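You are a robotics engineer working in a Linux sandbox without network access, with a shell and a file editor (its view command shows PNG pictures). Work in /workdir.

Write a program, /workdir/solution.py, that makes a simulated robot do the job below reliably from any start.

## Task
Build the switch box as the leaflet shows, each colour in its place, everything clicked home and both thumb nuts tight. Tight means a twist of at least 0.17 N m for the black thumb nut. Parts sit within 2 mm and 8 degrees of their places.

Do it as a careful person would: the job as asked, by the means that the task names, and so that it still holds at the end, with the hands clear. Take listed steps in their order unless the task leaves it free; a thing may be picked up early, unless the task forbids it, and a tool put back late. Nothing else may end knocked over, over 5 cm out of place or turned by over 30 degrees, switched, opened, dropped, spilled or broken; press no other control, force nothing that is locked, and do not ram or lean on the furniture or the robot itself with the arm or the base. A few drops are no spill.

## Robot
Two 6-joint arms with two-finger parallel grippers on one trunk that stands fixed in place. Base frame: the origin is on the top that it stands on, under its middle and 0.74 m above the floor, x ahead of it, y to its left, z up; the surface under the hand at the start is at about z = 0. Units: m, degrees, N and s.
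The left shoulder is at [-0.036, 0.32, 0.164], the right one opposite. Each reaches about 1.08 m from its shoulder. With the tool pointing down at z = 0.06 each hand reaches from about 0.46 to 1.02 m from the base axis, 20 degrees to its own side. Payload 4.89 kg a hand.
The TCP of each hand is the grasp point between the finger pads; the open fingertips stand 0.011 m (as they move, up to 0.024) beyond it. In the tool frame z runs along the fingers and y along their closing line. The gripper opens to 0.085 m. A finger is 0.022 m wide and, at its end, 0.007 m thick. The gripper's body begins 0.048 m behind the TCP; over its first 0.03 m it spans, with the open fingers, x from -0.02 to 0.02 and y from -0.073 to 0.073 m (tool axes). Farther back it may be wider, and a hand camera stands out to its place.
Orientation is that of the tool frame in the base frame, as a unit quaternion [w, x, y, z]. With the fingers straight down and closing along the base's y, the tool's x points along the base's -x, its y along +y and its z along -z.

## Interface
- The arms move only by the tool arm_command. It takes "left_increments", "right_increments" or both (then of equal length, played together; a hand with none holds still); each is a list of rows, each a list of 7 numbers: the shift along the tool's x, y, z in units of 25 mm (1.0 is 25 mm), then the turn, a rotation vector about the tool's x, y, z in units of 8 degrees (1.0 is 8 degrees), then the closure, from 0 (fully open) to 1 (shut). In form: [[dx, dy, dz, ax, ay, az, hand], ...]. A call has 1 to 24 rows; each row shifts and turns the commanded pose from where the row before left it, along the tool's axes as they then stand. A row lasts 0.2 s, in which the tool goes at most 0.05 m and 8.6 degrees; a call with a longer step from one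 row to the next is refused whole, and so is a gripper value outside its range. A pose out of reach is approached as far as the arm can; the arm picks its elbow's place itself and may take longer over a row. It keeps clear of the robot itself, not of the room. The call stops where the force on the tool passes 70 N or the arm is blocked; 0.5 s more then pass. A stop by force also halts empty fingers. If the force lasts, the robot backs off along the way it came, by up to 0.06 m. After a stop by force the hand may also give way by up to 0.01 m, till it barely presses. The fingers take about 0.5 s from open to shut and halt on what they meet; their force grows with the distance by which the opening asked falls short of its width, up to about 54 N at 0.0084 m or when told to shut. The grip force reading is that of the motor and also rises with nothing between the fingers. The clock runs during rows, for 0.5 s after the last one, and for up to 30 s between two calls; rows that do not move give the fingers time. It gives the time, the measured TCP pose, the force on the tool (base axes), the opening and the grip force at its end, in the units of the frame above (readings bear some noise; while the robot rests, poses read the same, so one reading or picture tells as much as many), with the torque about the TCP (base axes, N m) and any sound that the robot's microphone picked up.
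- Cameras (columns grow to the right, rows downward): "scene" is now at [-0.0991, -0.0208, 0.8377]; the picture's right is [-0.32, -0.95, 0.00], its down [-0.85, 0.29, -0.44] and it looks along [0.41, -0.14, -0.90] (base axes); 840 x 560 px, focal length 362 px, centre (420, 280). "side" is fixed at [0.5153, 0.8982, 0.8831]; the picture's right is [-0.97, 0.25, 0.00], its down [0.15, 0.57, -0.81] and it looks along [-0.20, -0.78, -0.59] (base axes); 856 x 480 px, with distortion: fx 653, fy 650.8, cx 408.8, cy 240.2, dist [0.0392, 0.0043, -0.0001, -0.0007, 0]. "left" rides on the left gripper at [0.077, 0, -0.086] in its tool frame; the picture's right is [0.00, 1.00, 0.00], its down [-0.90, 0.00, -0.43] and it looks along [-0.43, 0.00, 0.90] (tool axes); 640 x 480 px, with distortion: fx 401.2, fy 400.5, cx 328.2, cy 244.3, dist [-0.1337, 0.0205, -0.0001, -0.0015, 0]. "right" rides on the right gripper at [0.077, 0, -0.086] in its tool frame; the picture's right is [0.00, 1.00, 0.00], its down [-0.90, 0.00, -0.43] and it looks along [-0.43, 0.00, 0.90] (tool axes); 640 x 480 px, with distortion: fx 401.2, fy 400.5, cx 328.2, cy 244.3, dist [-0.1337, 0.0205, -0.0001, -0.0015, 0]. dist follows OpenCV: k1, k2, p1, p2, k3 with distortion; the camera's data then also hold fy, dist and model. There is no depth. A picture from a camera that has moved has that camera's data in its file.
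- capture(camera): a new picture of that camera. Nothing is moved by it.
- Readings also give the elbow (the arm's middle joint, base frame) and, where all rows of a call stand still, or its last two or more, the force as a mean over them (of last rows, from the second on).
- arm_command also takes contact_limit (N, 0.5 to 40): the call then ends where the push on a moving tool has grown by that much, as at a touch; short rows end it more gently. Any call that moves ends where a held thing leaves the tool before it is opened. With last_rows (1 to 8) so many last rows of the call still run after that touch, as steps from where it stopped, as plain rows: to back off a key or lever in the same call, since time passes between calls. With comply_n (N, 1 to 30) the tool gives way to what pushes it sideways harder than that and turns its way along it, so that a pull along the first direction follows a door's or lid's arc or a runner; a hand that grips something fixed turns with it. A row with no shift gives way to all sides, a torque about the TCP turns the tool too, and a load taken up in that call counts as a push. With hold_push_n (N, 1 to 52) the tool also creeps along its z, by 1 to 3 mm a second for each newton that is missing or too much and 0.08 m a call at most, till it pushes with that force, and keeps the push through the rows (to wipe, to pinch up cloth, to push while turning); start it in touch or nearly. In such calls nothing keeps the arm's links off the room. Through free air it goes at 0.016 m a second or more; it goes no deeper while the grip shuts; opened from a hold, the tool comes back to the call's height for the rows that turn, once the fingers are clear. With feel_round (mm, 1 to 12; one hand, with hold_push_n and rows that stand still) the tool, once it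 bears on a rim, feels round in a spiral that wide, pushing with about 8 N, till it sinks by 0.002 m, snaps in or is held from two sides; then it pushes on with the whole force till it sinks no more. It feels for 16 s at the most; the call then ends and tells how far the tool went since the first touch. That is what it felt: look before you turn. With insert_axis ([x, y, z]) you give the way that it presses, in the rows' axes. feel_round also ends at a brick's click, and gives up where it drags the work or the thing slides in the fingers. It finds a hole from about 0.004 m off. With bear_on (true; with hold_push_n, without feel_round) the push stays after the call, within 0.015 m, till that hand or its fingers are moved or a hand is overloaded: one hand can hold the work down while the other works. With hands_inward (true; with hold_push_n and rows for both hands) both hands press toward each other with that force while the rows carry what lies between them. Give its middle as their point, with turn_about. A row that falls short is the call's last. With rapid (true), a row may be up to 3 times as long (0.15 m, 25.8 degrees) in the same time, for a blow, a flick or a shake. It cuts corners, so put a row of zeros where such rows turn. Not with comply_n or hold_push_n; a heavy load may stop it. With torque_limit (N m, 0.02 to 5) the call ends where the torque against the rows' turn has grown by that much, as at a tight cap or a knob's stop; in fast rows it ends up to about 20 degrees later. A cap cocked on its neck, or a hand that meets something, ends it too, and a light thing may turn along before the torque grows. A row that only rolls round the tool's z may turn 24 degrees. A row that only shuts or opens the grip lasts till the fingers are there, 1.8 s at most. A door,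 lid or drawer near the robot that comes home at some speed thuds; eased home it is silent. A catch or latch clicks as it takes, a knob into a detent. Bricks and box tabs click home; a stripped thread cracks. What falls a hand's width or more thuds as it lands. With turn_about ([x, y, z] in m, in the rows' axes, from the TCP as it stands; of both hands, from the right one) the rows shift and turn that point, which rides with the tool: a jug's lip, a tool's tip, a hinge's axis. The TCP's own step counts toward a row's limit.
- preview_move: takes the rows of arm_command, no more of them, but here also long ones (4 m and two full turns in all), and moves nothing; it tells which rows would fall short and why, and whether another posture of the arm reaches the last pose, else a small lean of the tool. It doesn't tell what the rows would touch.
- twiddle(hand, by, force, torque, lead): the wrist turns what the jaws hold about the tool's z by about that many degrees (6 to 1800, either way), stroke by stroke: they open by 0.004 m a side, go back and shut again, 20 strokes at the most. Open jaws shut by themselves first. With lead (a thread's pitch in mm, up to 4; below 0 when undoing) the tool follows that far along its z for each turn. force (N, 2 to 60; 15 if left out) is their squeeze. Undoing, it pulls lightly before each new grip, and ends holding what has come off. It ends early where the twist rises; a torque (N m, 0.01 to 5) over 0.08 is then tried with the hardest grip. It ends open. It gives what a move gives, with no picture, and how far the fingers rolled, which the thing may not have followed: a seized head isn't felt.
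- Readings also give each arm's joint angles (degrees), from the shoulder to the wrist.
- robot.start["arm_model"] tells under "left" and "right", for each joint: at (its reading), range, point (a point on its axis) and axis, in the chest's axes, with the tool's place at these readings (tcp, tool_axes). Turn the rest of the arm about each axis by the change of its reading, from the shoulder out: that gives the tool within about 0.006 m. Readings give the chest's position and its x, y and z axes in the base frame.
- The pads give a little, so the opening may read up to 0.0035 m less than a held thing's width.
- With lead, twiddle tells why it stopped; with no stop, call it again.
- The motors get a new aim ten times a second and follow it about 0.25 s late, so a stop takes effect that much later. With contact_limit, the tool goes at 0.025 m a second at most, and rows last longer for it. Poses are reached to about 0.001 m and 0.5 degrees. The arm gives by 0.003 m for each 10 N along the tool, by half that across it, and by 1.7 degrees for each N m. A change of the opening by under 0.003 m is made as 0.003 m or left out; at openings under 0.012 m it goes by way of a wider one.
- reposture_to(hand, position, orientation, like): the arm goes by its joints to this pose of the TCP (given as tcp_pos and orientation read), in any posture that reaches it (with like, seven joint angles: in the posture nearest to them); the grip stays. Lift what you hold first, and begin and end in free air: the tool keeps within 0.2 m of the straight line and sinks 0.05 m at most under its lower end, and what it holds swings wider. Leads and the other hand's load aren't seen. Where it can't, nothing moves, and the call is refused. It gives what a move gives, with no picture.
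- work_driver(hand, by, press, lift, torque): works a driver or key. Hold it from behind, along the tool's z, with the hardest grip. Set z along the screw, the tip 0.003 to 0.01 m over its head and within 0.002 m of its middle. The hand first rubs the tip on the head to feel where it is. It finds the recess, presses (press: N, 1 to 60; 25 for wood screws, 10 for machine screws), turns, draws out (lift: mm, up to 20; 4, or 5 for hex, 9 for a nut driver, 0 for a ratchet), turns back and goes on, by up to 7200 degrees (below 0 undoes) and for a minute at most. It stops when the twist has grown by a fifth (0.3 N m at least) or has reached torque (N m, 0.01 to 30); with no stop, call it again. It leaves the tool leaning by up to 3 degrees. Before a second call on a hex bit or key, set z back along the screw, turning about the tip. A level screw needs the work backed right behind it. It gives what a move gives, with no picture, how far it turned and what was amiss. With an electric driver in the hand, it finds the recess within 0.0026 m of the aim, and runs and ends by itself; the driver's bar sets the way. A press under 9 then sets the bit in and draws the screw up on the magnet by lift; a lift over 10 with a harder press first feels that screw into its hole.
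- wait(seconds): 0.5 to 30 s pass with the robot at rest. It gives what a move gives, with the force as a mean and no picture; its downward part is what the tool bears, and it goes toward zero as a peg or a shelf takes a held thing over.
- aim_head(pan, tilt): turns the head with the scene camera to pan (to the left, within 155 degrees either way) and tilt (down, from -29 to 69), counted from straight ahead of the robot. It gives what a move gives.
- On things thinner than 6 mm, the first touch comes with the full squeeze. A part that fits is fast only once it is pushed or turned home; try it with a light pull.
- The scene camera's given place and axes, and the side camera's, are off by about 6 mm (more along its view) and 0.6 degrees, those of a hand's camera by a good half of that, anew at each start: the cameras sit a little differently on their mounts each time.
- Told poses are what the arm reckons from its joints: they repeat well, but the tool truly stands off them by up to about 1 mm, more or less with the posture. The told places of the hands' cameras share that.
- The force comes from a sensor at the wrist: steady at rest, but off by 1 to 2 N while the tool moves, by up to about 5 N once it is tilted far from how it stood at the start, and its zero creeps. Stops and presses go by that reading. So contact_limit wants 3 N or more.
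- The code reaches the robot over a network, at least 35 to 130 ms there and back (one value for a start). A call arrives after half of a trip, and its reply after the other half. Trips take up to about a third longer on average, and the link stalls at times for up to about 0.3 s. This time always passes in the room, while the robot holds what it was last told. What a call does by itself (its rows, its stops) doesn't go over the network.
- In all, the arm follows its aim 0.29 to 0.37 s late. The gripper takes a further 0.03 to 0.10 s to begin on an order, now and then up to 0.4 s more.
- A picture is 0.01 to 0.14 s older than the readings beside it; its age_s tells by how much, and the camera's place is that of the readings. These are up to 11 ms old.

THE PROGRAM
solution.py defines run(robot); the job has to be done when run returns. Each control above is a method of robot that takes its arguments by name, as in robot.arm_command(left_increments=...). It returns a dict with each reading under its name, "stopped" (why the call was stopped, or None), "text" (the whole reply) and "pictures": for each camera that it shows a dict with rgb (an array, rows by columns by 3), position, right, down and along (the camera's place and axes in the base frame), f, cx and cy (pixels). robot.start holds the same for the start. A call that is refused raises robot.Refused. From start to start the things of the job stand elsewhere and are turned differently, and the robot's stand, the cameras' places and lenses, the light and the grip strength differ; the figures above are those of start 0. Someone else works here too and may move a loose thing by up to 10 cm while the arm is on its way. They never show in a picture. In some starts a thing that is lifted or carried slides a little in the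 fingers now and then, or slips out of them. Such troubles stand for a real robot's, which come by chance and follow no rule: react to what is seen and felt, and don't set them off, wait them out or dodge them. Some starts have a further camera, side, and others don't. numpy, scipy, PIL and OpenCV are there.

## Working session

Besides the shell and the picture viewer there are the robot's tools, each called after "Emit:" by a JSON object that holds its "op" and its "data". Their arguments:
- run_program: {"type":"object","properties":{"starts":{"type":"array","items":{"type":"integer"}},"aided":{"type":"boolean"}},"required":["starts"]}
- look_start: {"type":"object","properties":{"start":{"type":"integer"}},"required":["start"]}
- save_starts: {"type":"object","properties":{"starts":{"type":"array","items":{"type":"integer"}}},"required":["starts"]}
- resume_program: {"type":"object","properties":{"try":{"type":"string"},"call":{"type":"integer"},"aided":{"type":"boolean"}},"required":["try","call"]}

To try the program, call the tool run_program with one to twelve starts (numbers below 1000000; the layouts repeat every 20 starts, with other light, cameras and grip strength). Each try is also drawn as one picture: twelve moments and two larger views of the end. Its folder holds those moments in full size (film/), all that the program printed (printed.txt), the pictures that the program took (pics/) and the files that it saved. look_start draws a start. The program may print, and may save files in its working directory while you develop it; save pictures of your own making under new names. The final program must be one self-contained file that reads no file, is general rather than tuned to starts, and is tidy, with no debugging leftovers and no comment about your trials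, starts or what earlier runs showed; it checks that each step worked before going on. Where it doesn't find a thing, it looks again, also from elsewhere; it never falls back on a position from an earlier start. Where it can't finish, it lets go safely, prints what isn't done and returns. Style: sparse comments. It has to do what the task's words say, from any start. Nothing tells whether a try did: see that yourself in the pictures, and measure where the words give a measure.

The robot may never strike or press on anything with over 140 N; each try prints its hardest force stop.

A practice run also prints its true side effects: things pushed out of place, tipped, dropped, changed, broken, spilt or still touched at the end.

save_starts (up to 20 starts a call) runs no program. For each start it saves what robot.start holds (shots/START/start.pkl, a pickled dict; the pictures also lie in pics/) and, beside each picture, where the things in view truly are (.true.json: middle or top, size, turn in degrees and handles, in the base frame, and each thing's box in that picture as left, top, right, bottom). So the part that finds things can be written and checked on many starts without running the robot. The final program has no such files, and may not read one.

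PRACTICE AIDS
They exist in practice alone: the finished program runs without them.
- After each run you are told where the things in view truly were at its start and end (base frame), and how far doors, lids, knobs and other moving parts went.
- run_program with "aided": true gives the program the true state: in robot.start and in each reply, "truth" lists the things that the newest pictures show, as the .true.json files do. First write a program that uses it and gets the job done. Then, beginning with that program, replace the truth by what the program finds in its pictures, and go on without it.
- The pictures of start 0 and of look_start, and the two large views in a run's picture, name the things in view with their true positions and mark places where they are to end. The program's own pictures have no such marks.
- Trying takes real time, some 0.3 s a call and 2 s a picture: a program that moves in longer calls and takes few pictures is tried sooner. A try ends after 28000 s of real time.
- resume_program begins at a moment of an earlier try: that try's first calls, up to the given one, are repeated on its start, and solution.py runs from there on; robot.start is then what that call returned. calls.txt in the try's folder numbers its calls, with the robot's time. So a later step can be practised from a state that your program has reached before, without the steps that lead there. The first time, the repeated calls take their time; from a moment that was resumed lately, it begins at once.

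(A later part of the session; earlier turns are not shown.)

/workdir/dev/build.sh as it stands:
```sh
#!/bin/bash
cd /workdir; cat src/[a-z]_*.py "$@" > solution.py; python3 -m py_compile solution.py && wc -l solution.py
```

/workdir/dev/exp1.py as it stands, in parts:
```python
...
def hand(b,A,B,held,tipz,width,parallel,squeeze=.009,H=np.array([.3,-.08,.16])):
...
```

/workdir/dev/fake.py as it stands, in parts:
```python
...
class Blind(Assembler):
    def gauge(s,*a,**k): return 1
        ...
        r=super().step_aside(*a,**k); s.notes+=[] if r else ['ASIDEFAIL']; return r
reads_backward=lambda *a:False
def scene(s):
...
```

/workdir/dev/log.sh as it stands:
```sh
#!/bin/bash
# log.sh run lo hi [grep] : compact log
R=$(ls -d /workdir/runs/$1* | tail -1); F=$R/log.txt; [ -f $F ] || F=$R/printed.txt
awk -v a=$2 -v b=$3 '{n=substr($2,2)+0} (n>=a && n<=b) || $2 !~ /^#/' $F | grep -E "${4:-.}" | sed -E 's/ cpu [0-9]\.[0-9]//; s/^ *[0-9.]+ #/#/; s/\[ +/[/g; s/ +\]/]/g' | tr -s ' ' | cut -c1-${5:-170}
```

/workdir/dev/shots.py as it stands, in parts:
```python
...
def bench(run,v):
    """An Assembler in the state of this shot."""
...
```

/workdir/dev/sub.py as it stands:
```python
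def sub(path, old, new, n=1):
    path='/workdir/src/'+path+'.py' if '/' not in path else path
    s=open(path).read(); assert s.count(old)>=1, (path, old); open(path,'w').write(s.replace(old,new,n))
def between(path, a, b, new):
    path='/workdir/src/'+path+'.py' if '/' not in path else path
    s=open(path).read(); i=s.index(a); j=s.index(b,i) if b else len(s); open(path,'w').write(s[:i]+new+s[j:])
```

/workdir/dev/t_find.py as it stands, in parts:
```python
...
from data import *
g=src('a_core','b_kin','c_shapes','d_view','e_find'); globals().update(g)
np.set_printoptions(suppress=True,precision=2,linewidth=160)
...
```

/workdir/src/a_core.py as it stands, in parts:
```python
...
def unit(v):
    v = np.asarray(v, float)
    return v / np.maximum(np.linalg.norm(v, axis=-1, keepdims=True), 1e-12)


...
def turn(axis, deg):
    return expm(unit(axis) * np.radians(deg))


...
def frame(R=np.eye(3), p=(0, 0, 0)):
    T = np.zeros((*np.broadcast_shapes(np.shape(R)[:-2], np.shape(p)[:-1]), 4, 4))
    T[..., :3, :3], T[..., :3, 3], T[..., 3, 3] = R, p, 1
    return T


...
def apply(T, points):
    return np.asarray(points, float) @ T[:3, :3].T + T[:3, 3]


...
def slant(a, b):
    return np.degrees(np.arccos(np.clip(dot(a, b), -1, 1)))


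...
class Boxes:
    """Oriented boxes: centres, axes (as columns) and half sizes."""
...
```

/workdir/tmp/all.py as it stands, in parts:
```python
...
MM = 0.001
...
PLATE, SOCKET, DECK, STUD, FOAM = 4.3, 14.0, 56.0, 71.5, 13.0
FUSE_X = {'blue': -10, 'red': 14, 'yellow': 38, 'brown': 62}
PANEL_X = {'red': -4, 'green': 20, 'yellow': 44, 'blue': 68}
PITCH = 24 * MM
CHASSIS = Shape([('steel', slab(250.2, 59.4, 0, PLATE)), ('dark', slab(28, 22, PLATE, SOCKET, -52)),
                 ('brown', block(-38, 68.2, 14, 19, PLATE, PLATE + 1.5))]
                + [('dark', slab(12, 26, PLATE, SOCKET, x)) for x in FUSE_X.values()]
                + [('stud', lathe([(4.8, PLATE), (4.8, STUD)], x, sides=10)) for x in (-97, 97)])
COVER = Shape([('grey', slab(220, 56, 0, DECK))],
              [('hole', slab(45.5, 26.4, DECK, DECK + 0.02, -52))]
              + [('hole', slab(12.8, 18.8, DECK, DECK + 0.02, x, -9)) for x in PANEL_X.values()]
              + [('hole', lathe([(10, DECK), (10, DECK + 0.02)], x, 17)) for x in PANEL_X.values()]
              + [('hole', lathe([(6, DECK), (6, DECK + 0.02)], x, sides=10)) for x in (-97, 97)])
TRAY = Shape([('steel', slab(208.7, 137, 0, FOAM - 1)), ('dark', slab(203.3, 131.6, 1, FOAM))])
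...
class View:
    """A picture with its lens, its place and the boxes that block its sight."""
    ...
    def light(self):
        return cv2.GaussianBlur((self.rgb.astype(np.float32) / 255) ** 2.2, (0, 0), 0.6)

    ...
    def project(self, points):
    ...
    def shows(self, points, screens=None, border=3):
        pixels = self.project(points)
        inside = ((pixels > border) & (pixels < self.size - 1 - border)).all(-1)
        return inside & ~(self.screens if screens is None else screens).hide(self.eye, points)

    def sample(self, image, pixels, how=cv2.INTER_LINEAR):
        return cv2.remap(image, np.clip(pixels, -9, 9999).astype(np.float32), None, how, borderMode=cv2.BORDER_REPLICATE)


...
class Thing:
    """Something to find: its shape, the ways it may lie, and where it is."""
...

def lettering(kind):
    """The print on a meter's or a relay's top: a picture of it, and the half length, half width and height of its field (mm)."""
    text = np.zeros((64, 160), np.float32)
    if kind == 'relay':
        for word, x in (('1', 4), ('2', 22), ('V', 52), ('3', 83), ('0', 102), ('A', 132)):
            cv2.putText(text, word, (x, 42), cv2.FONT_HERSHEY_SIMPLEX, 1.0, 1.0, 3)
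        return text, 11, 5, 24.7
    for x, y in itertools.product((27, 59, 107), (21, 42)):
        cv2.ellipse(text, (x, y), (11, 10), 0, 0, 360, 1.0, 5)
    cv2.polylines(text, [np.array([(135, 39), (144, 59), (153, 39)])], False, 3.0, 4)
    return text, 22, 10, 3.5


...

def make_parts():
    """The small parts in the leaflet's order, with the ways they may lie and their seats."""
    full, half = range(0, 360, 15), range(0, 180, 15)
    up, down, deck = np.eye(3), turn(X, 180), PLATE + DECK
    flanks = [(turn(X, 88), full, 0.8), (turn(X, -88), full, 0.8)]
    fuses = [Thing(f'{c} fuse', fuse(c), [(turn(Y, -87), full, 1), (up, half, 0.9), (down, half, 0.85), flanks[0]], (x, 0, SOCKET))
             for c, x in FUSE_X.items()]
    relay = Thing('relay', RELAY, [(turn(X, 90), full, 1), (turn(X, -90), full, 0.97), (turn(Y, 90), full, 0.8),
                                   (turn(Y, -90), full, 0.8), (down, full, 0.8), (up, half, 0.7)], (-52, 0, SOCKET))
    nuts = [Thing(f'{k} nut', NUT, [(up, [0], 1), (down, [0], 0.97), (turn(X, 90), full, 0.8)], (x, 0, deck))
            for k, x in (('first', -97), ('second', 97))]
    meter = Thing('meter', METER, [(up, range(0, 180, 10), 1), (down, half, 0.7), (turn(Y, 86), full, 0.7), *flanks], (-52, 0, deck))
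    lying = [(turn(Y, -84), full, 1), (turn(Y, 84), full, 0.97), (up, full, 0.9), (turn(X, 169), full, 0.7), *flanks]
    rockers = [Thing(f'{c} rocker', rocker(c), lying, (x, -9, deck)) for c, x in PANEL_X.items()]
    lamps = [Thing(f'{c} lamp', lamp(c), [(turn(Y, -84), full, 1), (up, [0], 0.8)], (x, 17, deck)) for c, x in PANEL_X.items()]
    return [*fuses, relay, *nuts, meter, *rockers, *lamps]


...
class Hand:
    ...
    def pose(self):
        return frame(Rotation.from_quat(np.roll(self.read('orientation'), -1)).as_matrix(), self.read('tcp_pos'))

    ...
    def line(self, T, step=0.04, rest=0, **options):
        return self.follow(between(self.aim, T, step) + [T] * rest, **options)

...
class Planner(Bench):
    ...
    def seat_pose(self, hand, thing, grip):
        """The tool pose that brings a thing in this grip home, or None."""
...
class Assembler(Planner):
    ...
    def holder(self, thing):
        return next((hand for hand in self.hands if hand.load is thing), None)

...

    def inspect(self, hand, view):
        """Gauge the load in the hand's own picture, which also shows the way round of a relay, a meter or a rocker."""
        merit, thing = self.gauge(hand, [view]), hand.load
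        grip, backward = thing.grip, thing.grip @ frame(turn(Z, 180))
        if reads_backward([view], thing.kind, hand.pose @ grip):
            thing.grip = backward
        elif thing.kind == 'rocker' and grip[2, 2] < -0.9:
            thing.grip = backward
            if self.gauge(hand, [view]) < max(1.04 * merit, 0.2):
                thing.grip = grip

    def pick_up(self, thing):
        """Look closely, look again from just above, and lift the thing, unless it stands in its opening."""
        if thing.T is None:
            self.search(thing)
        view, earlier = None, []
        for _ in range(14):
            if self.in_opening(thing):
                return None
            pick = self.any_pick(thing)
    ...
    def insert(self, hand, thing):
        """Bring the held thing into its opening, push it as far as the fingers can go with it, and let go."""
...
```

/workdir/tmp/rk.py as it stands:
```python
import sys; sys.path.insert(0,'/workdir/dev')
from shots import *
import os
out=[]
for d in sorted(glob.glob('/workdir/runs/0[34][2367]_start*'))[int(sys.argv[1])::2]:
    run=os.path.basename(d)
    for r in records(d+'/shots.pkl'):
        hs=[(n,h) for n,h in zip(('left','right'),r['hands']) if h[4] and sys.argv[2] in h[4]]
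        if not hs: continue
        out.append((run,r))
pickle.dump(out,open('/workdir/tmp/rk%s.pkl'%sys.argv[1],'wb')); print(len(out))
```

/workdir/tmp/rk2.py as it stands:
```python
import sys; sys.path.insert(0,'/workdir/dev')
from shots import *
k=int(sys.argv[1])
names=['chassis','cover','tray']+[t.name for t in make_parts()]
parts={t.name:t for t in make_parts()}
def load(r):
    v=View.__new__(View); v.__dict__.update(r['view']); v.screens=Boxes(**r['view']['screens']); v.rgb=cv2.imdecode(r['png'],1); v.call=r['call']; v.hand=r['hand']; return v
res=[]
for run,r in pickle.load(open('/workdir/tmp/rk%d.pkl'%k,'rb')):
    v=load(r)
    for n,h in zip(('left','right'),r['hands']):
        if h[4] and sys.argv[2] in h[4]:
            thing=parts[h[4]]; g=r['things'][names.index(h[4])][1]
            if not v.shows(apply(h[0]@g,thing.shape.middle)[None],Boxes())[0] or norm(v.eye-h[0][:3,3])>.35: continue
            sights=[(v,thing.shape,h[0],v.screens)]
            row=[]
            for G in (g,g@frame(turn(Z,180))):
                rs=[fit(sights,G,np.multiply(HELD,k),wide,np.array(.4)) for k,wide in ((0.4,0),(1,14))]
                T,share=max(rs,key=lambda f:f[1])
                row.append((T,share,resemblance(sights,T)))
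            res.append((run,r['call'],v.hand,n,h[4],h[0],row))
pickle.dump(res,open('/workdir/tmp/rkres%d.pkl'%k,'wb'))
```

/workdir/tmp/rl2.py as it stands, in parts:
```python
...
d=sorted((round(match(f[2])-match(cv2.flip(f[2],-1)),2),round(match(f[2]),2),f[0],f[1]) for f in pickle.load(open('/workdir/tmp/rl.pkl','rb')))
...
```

```bash
cd /workdir && dev/log.sh 044_start131 305 330 . 330 | grep -v register; echo; dev/log.sh 044_start135 215 300 . 330 | grep -v register; echo; dev/log.sh 044_start128 200 275 . 170 | grep -v register
```

```text
#306 gauge left 2 merit 0.54 change [-0.57 -0.02 0.55 -0.28 -0.4 0.13] w 15.2
#310 left 6.58 side [-0.06 -0.05] F [-0.5 0.3 0.7]
#312 yields left -> True
#312 enter left relay -> True
#317 bear 6.2:21(-0,-0) 5.2:27(1,0) 5.0:30(3,-2) 4.4:34(0,-0) 4.4:2(2,-2)
#326 ! stopped in row 3 (left hand): the force on the tool passed its limit at 70 N (the readings are from after the stop); the commanded heard: snap
#327 bear 6.7:4(-0,1) 6.6:14(-3,2) 6.2:24(-0,1) 6.2:32(-2,2) 2.8:0(0,1)* 2.8:0(-0,1)
#327 press left relay -> True
#328 ===== cover [362. 424. 28.]
#328 any_pick cover -> pick left w56.0 o81.0 tilt0 p[0. 0. 56.]
#330 any_pick cover -> pick left w56.0 o81.0 tilt0 p[0. 0. 56.]

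#217 gauge right 2 merit 0.27 change [-0.43 0.03 0.58 -0.26 -0.05 0.03] w 5.3
#221 left 6.71 side [-0.16 0.47] F [0. -0.2 0.4]
#223 yields right -> True
#223 enter right brown fuse -> True
#227 bear 6.3:18(2,2) 5.2:26(0,1) 5.0:32(-0,1) 4.9:0(1,-0)
#230 step_aside left -> False
#248 bear 7.9:1(-0,0) 5.9:7(-1,-0) 5.4:18(-1,-2) 4.3:24(-2,-1) 3.6:32(1,-3) 3.5:42(2,-5) 3.5:51(6,-3) 3.5:53(8,-1) 3.5:56(1,4) 3.4:59(1,1) 3.4:60(-2,2) 3.4:59(1,2) 3.3:63(-2,-2) 3.3:60(-2,1) 3.3:60(2,-2) 4.9:-0(-0,1)
#248 press right brown fuse -> False
#249 SETBACK brown fuse it is not home
#249 recover brown fuse -> None
#249 ===== brown fuse [305. 27. 21.]
#251 come_over brown fuse -> right
#253 step_aside left -> False
#271 ! stopped in row 7 (right hand): the force on the tool passed its limit at 70 N (the readings are from after the stop); the commande
#271 bear 10.6:-0(1,0) 6.4:-0(1,0) 4.7:6(-0,0) 4.2:14(0,0) 4.0:24(1,-1) 3.8:34(2,-3) 3.8:43(6,-2) 3.7:45(5,1) 3.7:48(1,3) 3.7:50(1,3) 3.7:53(-2,-1) 3.7:57(2,1) 3.7:59(-0,-2) 3.6:61(-1,1) 3.6:61(2,-2) 2.8:-0(1,0)
#271 press right brown fuse -> False
#272 SETBACK brown fuse it is not home
#272 recover brown fuse -> None
#272 ===== brown fuse [305. 23. 23.]
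#277 come_over brown fuse -> left
#287 ! heard: snap
#288 bear 10.2:0(-0,-0) 5.6:0(-0,-0) 4.7:8(-2,1) 4.5:18(-1,1) 4.3:27(-1,1) 2.1:30(5,-0)* 2.8:2(1,-0)
#288 press left brown fuse -> True
#289 ===== relay [194. -316. 8.]
#289 any_pick relay -> pick left w22.4 o33.4 tilt0 p[-1. 0. 17.2]
#292 spot rrelay 0.59
#292 any_pick relay -> pick left w22.4 o33.4 tilt1 p[-1. 0. 17.3]
#294 confirm True merit 0.61 0.57 change [0.4 0.6 -0.] at [193.8 -315.5 7.6] low 0.0 up [-0. 1. -0.]
#300 lift 25.5 36.9:-1(-0,1) 82.3:-1(-0,0)
#300 pick_up relay -> left

#200 gauge right 2 merit 0.60 change [0.07 -0.02 -0.23 -0.02 0.78 -0.06] w 18.5
#205 hand_over right brown fuse -> True
#206 gauge left 1 merit 0.38 change [0.08 0.01 -0.14 -0.06 0.04 -0.02] w 4.7
#209 gauge left 1 merit 0.35 change [0.09 0.02 0.05 -0.04 0.62 0.05] w 4.7
#213 gauge left 2 merit 0.33 change [0.02 -0.02 0.05 -0.84 0.27 0.08] w 4.7
#213 suits left brown fuse -> False
#213 SETBACK brown fuse it sits badly in the hand
#214 recover brown fuse -> None
#214 ===== brown fuse [140. -72. 2.]
#215 gauge left 1 merit 0.33 change [-0.02 0. -0.03 0.01 0.2 0.] w 4.7
#215 suits left brown fuse -> False
#215 meeting left brown fuse -> None
#215 hand_over left brown fuse -> False
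#222 put_down left -> None
#222 any_pick brown fuse -> pick left w4.9 o15.9 tilt0 p[0. 0. 31.3]
#225 spot bfuse 0.74
#225 any_pick brown fuse -> pick left w18.2 o29.2 tilt0 p[-6.4 -0. 22.9]
#227 confirm True merit 0.75 0.46 change [-0. -0.3 0.] at [282.5 -31.7 2.2] low 0.0 up [1. -0. 0.05]
#234 lift 24.2 35.6:-2(-0,0) 81.0:-3(-0,0)
#234 pick_up brown fuse -> left
#235 gauge left 1 merit 0.44 change [-0. 0.01 -0.31 0.16 -0.63 -0.08] w 18.5
#235 suits left brown fuse -> False
#239 gauge left 2 merit 0.58 change [0.02 -0.01 -0.02 -0.13 -0.01 0.23] w 18.5
#244 hand_over left brown fuse -> True
#245 gauge right 1 merit 0.41 change [-0.05 0. -0.1 -0.01 0.61 0.02] w 4.7
#247 gauge right 1 merit 0.38 change [0.13 0.01 0.01 -0.03 0.49 0.01] w 4.7
#251 gauge right 2 merit 0.35 change [0.09 0.01 -0.23 -0.02 -0.04 0.] w 4.7
#255 left 6.42 side [0.15 -0.93] F [1.2 0.1 0.6]
#257 yields right -> False
#261 left 6.42 side [0.11 0.17] F [1. -0.1 0.7]
#263 yields right -> True
#263 enter right brown fuse -> True
#267 bear 5.6:19(0,1) 4.3:28(2,1) 4.2:30(2,0) 4.2:1(0,-0)
```

```bash
cd /workdir && export OMP_NUM_THREADS=1 OPENBLAS_NUM_THREADS=1; sed -i 's#0\[34\]\[2367\]_start#04[234]_start#' tmp/rk.py
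(python3 tmp/rk.py 0 fuse; python3 tmp/rk2.py 0 fuse) & (python3 tmp/rk.py 1 fuse; python3 tmp/rk2.py 1 fuse); wait
cat > tmp/fl.py <<'EOF'
import sys; sys.path.insert(0,'/workdir/dev')
from shots import *
res={(r[0],r[1]):r for k in (0,1) for r in pickle.load(open('/workdir/tmp/rkres%d.pkl'%k,'rb')) if r[2]==r[3] and r[6][0][0][2,2]<-.9}
def load(r):
    v=View.__new__(View); v.__dict__.update(r['view']); v.screens=Boxes(**r['view']['screens']); v.rgb=cv2.imdecode(r['png'],1); return v
faces=[]
for k in (0,1):
    for run,r in pickle.load(open('/workdir/tmp/rk%d.pkl'%k,'rb')):
        if (run,r['call']) in res:
            x=res[run,r['call']]; v=load(r); T=x[5]@x[6][0][0]
            a,b=np.meshgrid(np.linspace(-5.5, 5.5, 176), np.linspace(2.5, -2.5, 80))
            grid = apply(T, np.dstack([-b,a, np.full((80, 176), 12.2)]) * MM)
            faces.append((run,r['call'],v.sample(v.colour,v.project(grid)),v.shows(grid[8:-8:9, 8:-8:9]).mean(),x[4]))
pickle.dump(faces,open('/workdir/tmp/fl.pkl','wb'))
n=lambda f:np.uint8(255*(f-f.min())/np.ptp(f))
ims=[]
for c in FUSE_X:
    fs=[f for f in faces if f[4].startswith(c)]; print(c,len(fs),np.percentile([f[3] for f in fs],[0,10,50]))
    ims+=[n(f[2]) for f in fs[::len(fs)//11][:11]]+[n(np.mean([f[2] for f in fs],0))]
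cv2.imwrite('/workdir/tmp/m.png',np.vstack([np.hstack(ims[i:i+6]) for i in range(0,48,6)])[...,::-1])
EOF
python3 tmp/fl.py
```

```text
533
535
blue 108 [0.43 0.5  0.75]
red 108 [0.5  0.5  0.75]
yellow 108 [0.45 0.5  0.75]
brown 123 [0.47 0.5  0.75]
```

View /workdir/tmp/m.png

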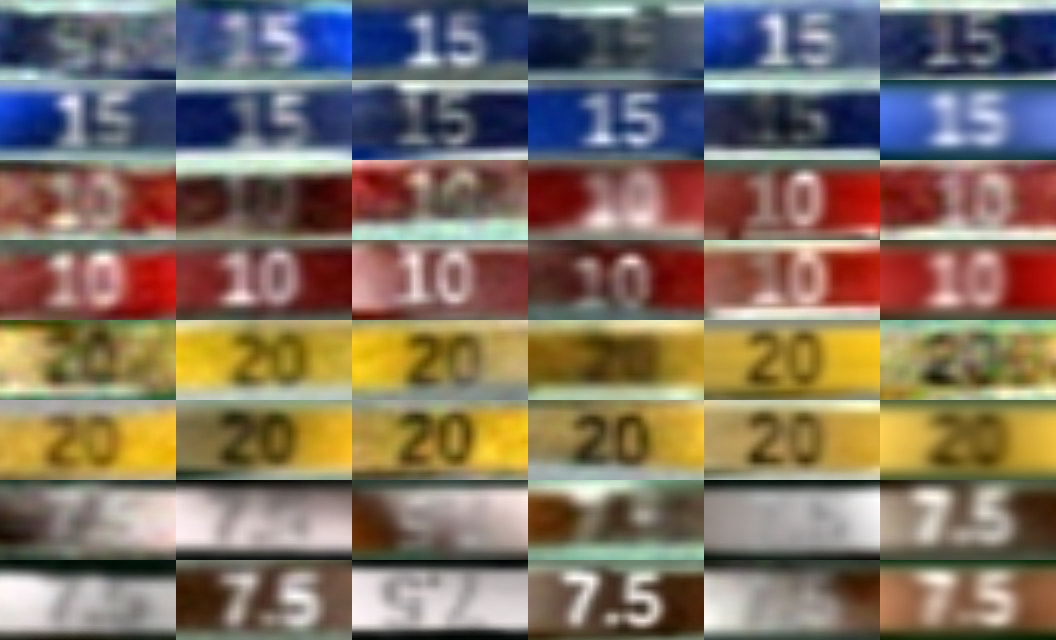

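```bash
cd /workdir && export OMP_NUM_THREADS=1 OPENBLAS_NUM_THREADS=1; cat > tmp/fl2.py <<'EOF'
import pickle,cv2,numpy as np,collections
F=pickle.load(open('/workdir/tmp/fl.pkl','rb'))
W={'blue':(('1',42),('5',76)),'red':(('1',42),('0',76)),'yellow':(('2',42),('0',80)),'brown':(('7',28),('.',65),('5',84))}
def text(c):
    t=np.zeros((64,160),np.float32)
    for w,x in W[c]: cv2.putText(t,w,(x,51),0,1.9,1.0,7)
    return t
def band(im,s=3.5,l=9): return cv2.GaussianBlur(im,(0,0),s)-cv2.GaussianBlur(im,(0,0),sigmaX=l,sigmaY=s)
def match(face,c): return abs(cv2.matchTemplate(band(face)[4:-4,16:-16],band(text(c))[8:-8,24:-24],cv2.TM_CCOEFF_NORMED)).max()
rows=[]
for run,call,f,_,name in F:
    c=name.split()[0]; g=f.sum(-1); a,b=match(g,c),match(cv2.flip(g,-1),c); rows.append((a-b,a,b,run,call,c,f))
for c in W: print(c,np.percentile([r[0] for r in rows if r[5]==c],[0,5,10,25,50,75]).round(2),np.median([r[1] for r in rows if r[5]==c]).round(2))
rows.sort(key=lambda r:r[0]); n=lambda f:np.uint8(255*(f-f.min())/np.ptp(f))
ims=[]
for r in rows[:44]:
    im=np.vstack([np.zeros((16,176,3),np.uint8),n(r[6])]); cv2.putText(im,'%.2f %.2f %s %d'%(r[0],r[2],r[3][1:3]+'/'+r[3][9:],r[4]),(0,12),0,.42,(255,255,255),1); ims.append(im)
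ims+=[np.pad(np.uint8(255*text(c)),((24,8),(8,8)))[...,None].repeat(3,2) for c in W]
cv2.imwrite('/workdir/tmp/m.png',np.vstack([np.hstack(ims[i:i+6]) for i in range(0,48,6)])[...,::-1])
EOF
python3 tmp/fl2.py
```

```text
blue [-0.31 -0.08  0.    0.09  0.16  0.23] 0.59
red [-0.1  -0.02  0.02  0.11  0.17  0.2 ] 0.58
yellow [-0.44 -0.04  0.03  0.28  0.35  0.39] 0.73
brown [-0.37 -0.28 -0.03  0.18  0.28  0.35] 0.69
```

View /workdir/tmp/m.png

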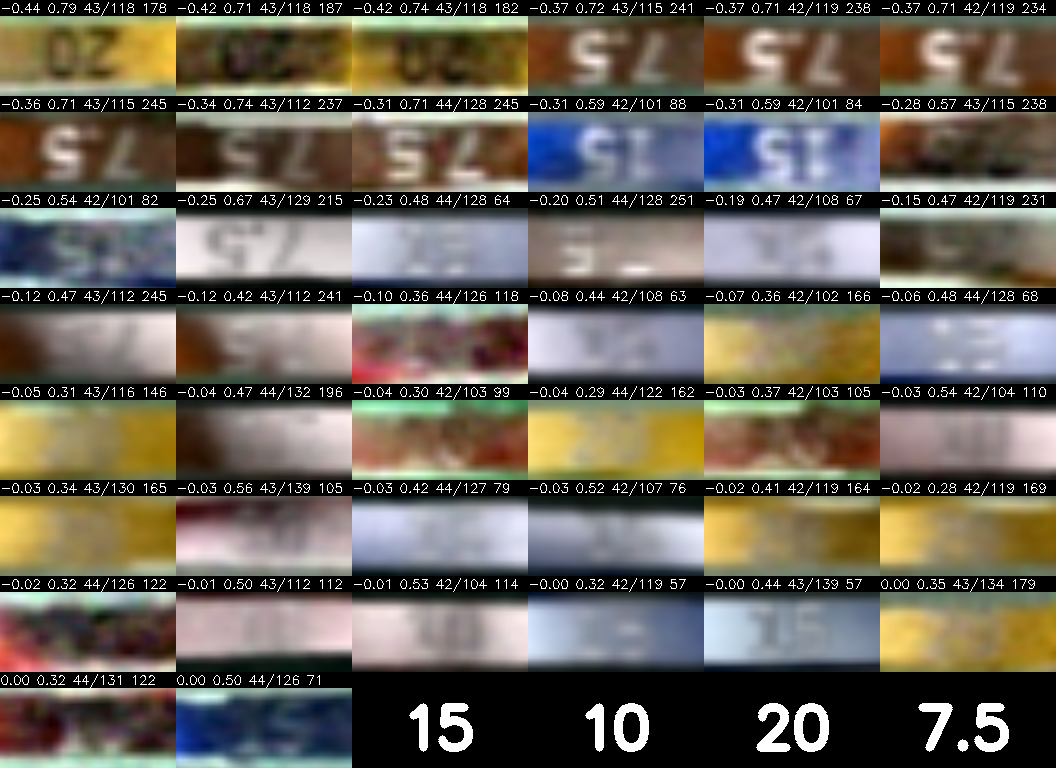

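```bash
cd /workdir && export OMP_NUM_THREADS=1 OPENBLAS_NUM_THREADS=1; python3 - <<'EOF'
import sys; sys.path.insert(0,'/workdir/dev')
from sub import *
between('e_find','def lettering(kind):','def make_parts():','''def field(T, long, wide, high):
    """A grid of 176 by 80 points over the print on a part's top, from its half length, half width and height (mm)."""
    return apply(T, np.dstack([*np.meshgrid(np.linspace(-long, long, 176), np.linspace(wide, -wide, 80)), np.full((80, 176), high)]) * MM)


def reads_backward(views, kind, T):
    """Whether the print on a relay or a meter, as far as these pictures show it, runs against its pose."""
    text = np.zeros((64, 160), np.float32)
    if kind == 'relay':
        grid = field(T, 11, 5, 24.7)
        for letter, x in zip('12V30A', (4, 22, 52, 83, 102, 132)):
            cv2.putText(text, letter, (x, 42), cv2.FONT_HERSHEY_SIMPLEX, 1.0, 1.0, 3)
    elif kind == 'meter':
        grid = field(T, 22, 10, 3.5)
        for x, y in itertools.product((27, 59, 107), (21, 42)):
            cv2.ellipse(text, (x, y), (11, 10), 0, 0, 360, 1.0, 5)
        cv2.polylines(text, [np.array([(135, 39), (144, 59), (153, 39)])], False, 3.0, 4)
    else:
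        return False

    def strokes(image):
        return cv2.morphologyEx(cv2.GaussianBlur(image, (0, 0), 2), cv2.MORPH_TOPHAT, np.ones((17, 17)))

    def match(face):
        return cv2.matchTemplate(strokes(face), strokes(text)[4:-2, 8:-4], cv2.TM_CCOEFF_NORMED).max()

    faces = [view.sample(view.colour, view.project(grid)).sum(-1) for view in views
             if slant(unit(view.eye - T[:3, 3]), T[:3, 2]) < 65 and view.shows(grid[8:-8:9, 8:-8:9]).mean() > 0.9]
    return sum(match(face) - match(cv2.flip(face, -1)) for face in faces) < -0.1


def rating_backward(view, name, T):
    """Whether the number on a fuse clearly runs against its pose; it may show light on dark or dark on light."""
    text = np.zeros((64, 160), np.float32)
    for letter, x in zip(*RATINGS[name]):
        cv2.putText(text, letter, (x, 51), cv2.FONT_HERSHEY_SIMPLEX, 1.9, 1.0, 7)

    def strokes(image):
        return cv2.GaussianBlur(image, (0, 0), 3.5) - cv2.GaussianBlur(image, (0, 0), 9, sigmaY=3.5)

    face = view.sample(view.colour, view.project(field(T @ frame(turn(Z, 90)), 5.5, 2.5, 12.2))).sum(-1)
    right, wrong = (abs(cv2.matchTemplate(strokes(image)[4:-4, 16:-16], strokes(text)[8:-8, 24:-24], cv2.TM_CCOEFF_NORMED)).max()
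                    for image in (face, cv2.flip(face, -1)))
    return wrong > max(right + 0.17, 0.53)


''')
sub('c_shapes',"PANEL_X = ","RATINGS = {'blue fuse': ('15', (42, 76)), 'red fuse': ('10', (42, 76)), 'yellow fuse': ('20', (42, 80)), 'brown fuse': ('7.5', (28, 65, 84))}\nPANEL_X = ")
between('i_job','    def inspect(self, hand, view):','    def pick_up(self, thing):','''    def inspect(self, hand, view):
        """Gauge the load in the hand's own picture, where its print or a rocker's sloping key shows its way round."""
        merit, thing = self.gauge(hand, [view]), hand.load
        grip, backward = thing.grip, thing.grip @ frame(turn(Z, 180))
        upright = grip[2, 2] < -0.9
        if reads_backward([view], thing.kind, hand.pose @ grip):
            thing.grip = backward
        elif upright and thing.kind == 'fuse':
            if rating_backward(view, thing.name, hand.pose @ grip) and self.seat_pose(hand, thing, backward) is not None:
                thing.grip = backward
        elif upright and thing.kind == 'rocker':
            thing.grip = backward
            if self.gauge(hand, [view]) < max(1.04 * merit, 0.2):
                thing.grip = grip

''')
EOF
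sed -i 's/^reads_backward=lambda \*a:False/reads_backward=rating_backward=lambda *a:False/' dev/fake.py; grep -n "field" src/*.py | cut -c1-140
cat > tmp/fl3.py <<'EOF'
import sys; sys.path.insert(0,'/workdir/dev')
from shots import *
res={(r[0],r[1]):r for k in (0,1) for r in pickle.load(open('/workdir/tmp/rkres%d.pkl'%k,'rb')) if r[2]==r[3] and r[6][0][0][2,2]<-.9}
def load(r):
    v=View.__new__(View); v.__dict__.update(r['view']); v.screens=Boxes(**r['view']['screens']); v.rgb=cv2.imdecode(r['png'],1); v.hands=r['hands']
    v.things=[Thing('chassis',CHASSIS),Thing('cover',COVER,seat=(0,0,PLATE)),Thing('tray',TRAY)]+P
    for t,(T,g,p) in zip(v.things,r['things']): t.T,t.grip,t.placed=T,g,p
    return v
P=make_parts(); H=frame(turn(Z,180)); seen={}; caught=collections.defaultdict(list)
for k in (0,1):
    for run,r in pickle.load(open('/workdir/tmp/rk%d.pkl'%k,'rb')):
        if (run,r['call']) in res:
            x=res[run,r['call']]; v=load(r); T=x[5]@x[6][0][0]
            if rating_backward(v,x[4],T): print(run,r['call'],x[4])
            caught[run,x[4]].append(rating_backward(v,x[4],T@H))
            if (run,x[4]) not in seen and run<'043':
                b=bench(run,v); t=b.by[x[4]]; seen[run,x[4]]=b.seat_pose(b.holder(t),t,t.grip@H) is not None
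print('other way reachable',np.mean(list(seen.values())),[k for k,s in seen.items() if not s])
for c in FUSE_X: print(c,'would be caught in 2 / 3 views',[np.mean([any(v[:n]) for k,v in caught.items() if k[1].startswith(c)]).round(2) for n in (2,3)])
EOF
python3 tmp/fl3.py
```

```text
src/e_find.py:60:def edge_field(image, faint):
src/e_find.py:89:        self.edges = [fft.rfft2(np.float32(e * self.seen * trust / weight)) for e in edge_field(self.colour, 0.025 + 0.04 *
src/e_find.py:108:            field = edge_field(np.dstack(masks), 0.2)
src/e_find.py:109:            score = np.log(np.maximum(self.correlate(self.edges, field) / np.hypot(*field).sum(), 0.02))
src/e_find.py:233:def field(T, long, wide, high):
src/e_find.py:242:        grid = field(T, 11, 5, 24.7)
src/e_find.py:246:        grid = field(T, 22, 10, 3.5)
src/e_find.py:273:    face = view.sample(view.colour, view.project(field(T @ frame(turn(Z, 90)), 5.5, 2.5, 12.2))).sum(-1)
042_start101 82 blue fuse
042_start101 84 blue fuse
042_start101 88 blue fuse
042_start119 234 brown fuse
042_start119 238 brown fuse
043_start112 237 brown fuse
043_start115 238 brown fuse
043_start115 241 brown fuse
043_start115 245 brown fuse
043_start118 178 yellow fuse
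043_start118 182 yellow fuse
043_start118 187 yellow fuse
043_start129 215 brown fuse
044_start128 245 brown fuse
other way reachable 0.9791666666666666 [('042_start106', 'red fuse')]
blue would be caught in 2 / 3 views [np.float64(0.58), np.float64(0.61)]
red would be caught in 2 / 3 views [np.float64(0.61), np.float64(0.64)]
yellow would be caught in 2 / 3 views [np.float64(0.97), np.float64(0.97)]
brown would be caught in 2 / 3 views [np.float64(0.89), np.float64(0.94)]
```

```bash
cd /workdir && export OMP_NUM_THREADS=1 OPENBLAS_NUM_THREADS=1; sed -i 's/^def field(/def print_grid(/; s/grid = field(/grid = print_grid(/; s/view.project(field(/view.project(print_grid(/' src/e_find.py; cat > tmp/fl4.py <<'EOF'
import pickle,cv2,numpy as np,collections,itertools
F=pickle.load(open('/workdir/tmp/fl.pkl','rb'))
REV={('042_start101','blue'),('042_start119','brown'),('043_start112','brown'),('043_start115','brown'),('043_start118','yellow'),('043_start129','brown')}
def text(word,xs,serif,th):
    t=np.zeros((64,160),np.float32)
    for w,x in zip(word,xs):
        cv2.putText(t,w,(x,51),0,1.9,1.0,th)
        if w=='1' and serif: cv2.line(t,(x+10,51),(x+32,51),1.0,th)
    return t
for c,word in (('blue','15'),('red','10')):
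    out=[]
    data=[(r[0],cv2.flip(r[2],-1) if (r[0],c) in REV else r[2]) for r in F if r[4].startswith(c)]
    for xs,serif,ch,s,l in itertools.product(((42,76),(42,80),(42,83)),(0,1),('sum','min'),(2.5,3.5),(9,16)):
        band=lambda im:cv2.GaussianBlur(im,(0,0),s)-cv2.GaussianBlur(im,(0,0),sigmaX=l,sigmaY=s)
        t=band(text(word,xs,serif,7))[8:-8,24:-24]
        m=lambda g:abs(cv2.matchTemplate(band(g)[4:-4,16:-16],t,cv2.TM_CCOEFF_NORMED)).max()
        sc=collections.defaultdict(list)
        for run,f in data:
            g=f.sum(-1) if ch=='sum' else f.min(-1); sc[run].append((m(g),m(cv2.flip(g,-1))))
        catch=np.mean([any(a>max(b+.15,.53) for a,b in v[:2]) for v in sc.values()]); false=sum(b>max(a+.15,.53) for v in sc.values() for a,b in v)
        out.append((round(catch,2),false,xs,serif,ch,s,l,round(float(np.median([a-b for v in sc.values() for a,b in v])),2)))
    print(c); [print('  ',o) for o in sorted(out,key=lambda o:-o[0]-o[-1])[:7]]
EOF
python3 tmp/fl4.py
```

```text
blue
   (np.float64(0.97), np.int64(0), (42, 80), 1, 'sum', 2.5, 16, 0.21)
   (np.float64(0.97), np.int64(2), (42, 80), 1, 'sum', 3.5, 16, 0.21)
   (np.float64(0.97), np.int64(0), (42, 80), 1, 'min', 2.5, 16, 0.21)
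   (np.float64(0.97), np.int64(1), (42, 80), 1, 'min', 3.5, 16, 0.21)
   (np.float64(0.97), np.int64(1), (42, 83), 1, 'sum', 2.5, 16, 0.21)
   (np.float64(0.97), np.int64(0), (42, 76), 1, 'sum', 2.5, 16, 0.2)
   (np.float64(0.97), np.int64(0), (42, 76), 1, 'min', 2.5, 16, 0.2)
red
   (np.float64(1.0), np.int64(0), (42, 83), 1, 'sum', 2.5, 16, 0.33)
   (np.float64(1.0), np.int64(0), (42, 80), 0, 'sum', 2.5, 16, 0.32)
   (np.float64(1.0), np.int64(0), (42, 80), 0, 'sum', 3.5, 16, 0.32)
   (np.float64(1.0), np.int64(0), (42, 80), 0, 'min', 3.5, 16, 0.32)
   (np.float64(1.0), np.int64(0), (42, 80), 1, 'sum', 3.5, 16, 0.32)
   (np.float64(1.0), np.int64(0), (42, 83), 0, 'sum', 2.5, 16, 0.32)
   (np.float64(1.0), np.int64(0), (42, 83), 0, 'sum', 3.5, 16, 0.32)
```

```bash
cd /workdir && export OMP_NUM_THREADS=1 OPENBLAS_NUM_THREADS=1; python3 - <<'EOF'
import sys; sys.path.insert(0,'/workdir/dev')
from sub import *
between('c_shapes',"RATINGS = ","PANEL_X = ","RATINGS = {'blue fuse': '15', 'red fuse': '10', 'yellow fuse': '20', 'brown fuse': '7.5'}\n")
sub('e_find','''    text = np.zeros((64, 160), np.float32)
    for letter, x in zip(*RATINGS[name]):
        cv2.putText(text, letter, (x, 51), cv2.FONT_HERSHEY_SIMPLEX, 1.9, 1.0, 7)
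''','''    text, rating = np.zeros((64, 160), np.float32), RATINGS[name]
    cv2.putText(text, rating, (70 - 14 * len(rating), 51), cv2.FONT_HERSHEY_SIMPLEX, 1.9, 1.0, 7)
    if rating.startswith('1'):
        cv2.line(text, (52, 51), (74, 51), 1.0, 7)
''')
sub('e_find',"cv2.GaussianBlur(image, (0, 0), 3.5) - cv2.GaussianBlur(image, (0, 0), 9, sigmaY=3.5)","cv2.GaussianBlur(image, (0, 0), 2.5) - cv2.GaussianBlur(image, (0, 0), 16, sigmaY=2.5)")
sub('e_find',"max(right + 0.17, 0.53)","max(right + 0.15, 0.53)")
EOF
python3 tmp/fl3.py; python3 -c "import cv2; print(cv2.__version__)"
```

```text
042_start101 82 blue fuse
042_start101 84 blue fuse
042_start101 88 blue fuse
042_start119 234 brown fuse
042_start119 238 brown fuse
043_start112 237 brown fuse
043_start115 241 brown fuse
043_start115 245 brown fuse
043_start118 178 yellow fuse
043_start118 182 yellow fuse
043_start118 187 yellow fuse
043_start129 215 brown fuse
044_start128 245 brown fuse
044_start128 251 brown fuse
other way reachable 0.9791666666666666 [('042_start106', 'red fuse')]
blue would be caught in 2 / 3 views [np.float64(0.94), np.float64(0.97)]
red would be caught in 2 / 3 views [np.float64(1.0), np.float64(1.0)]
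yellow would be caught in 2 / 3 views [np.float64(0.97), np.float64(0.97)]
brown would be caught in 2 / 3 views [np.float64(0.94), np.float64(0.94)]
4.12.0
```

```bash
cd /workdir && export OMP_NUM_THREADS=1 OPENBLAS_NUM_THREADS=1; for l in 14 19; do (python3 - $l <<'EOF' 2>&1 | tail -3 | cut -c1-250
import subprocess,sys,resource
print(subprocess.run(['python3','dev/fake.py',sys.argv[1]],capture_output=True,text=True).stdout[-300:].strip()); print('peak rss MB',resource.getrusage(resource.RUSAGE_CHILDREN).ru_maxrss//1024)
EOF
) & done; wait; dev/build.sh dev/trace.py; rm -rf tmp/src045; cp -r src tmp/src045
```

```text
14 clock 879 shots 154 cpu 71 | l0.H r0.H PUSH30.PUSH30.PUSH30.l0.h.PUT.l0.H r0.H PUSH60.l0n.H r0 l0 l0 l0 l0.H r0.H l0n.H r0.H l0.H r16n.h.PUT.r0.H r0.H l0.H
peak rss MB 147
19 clock 738 shots 148 cpu 81 | r0.H l0.H r0.H l0.H l0.H r0 r0 r0 l0.h.PUT.l0 l0.H r0.H l0n.h.PUT.l0.H l0.H l0.H r0.H l30.H r0.H
peak rss MB 138
2359 solution.py
```

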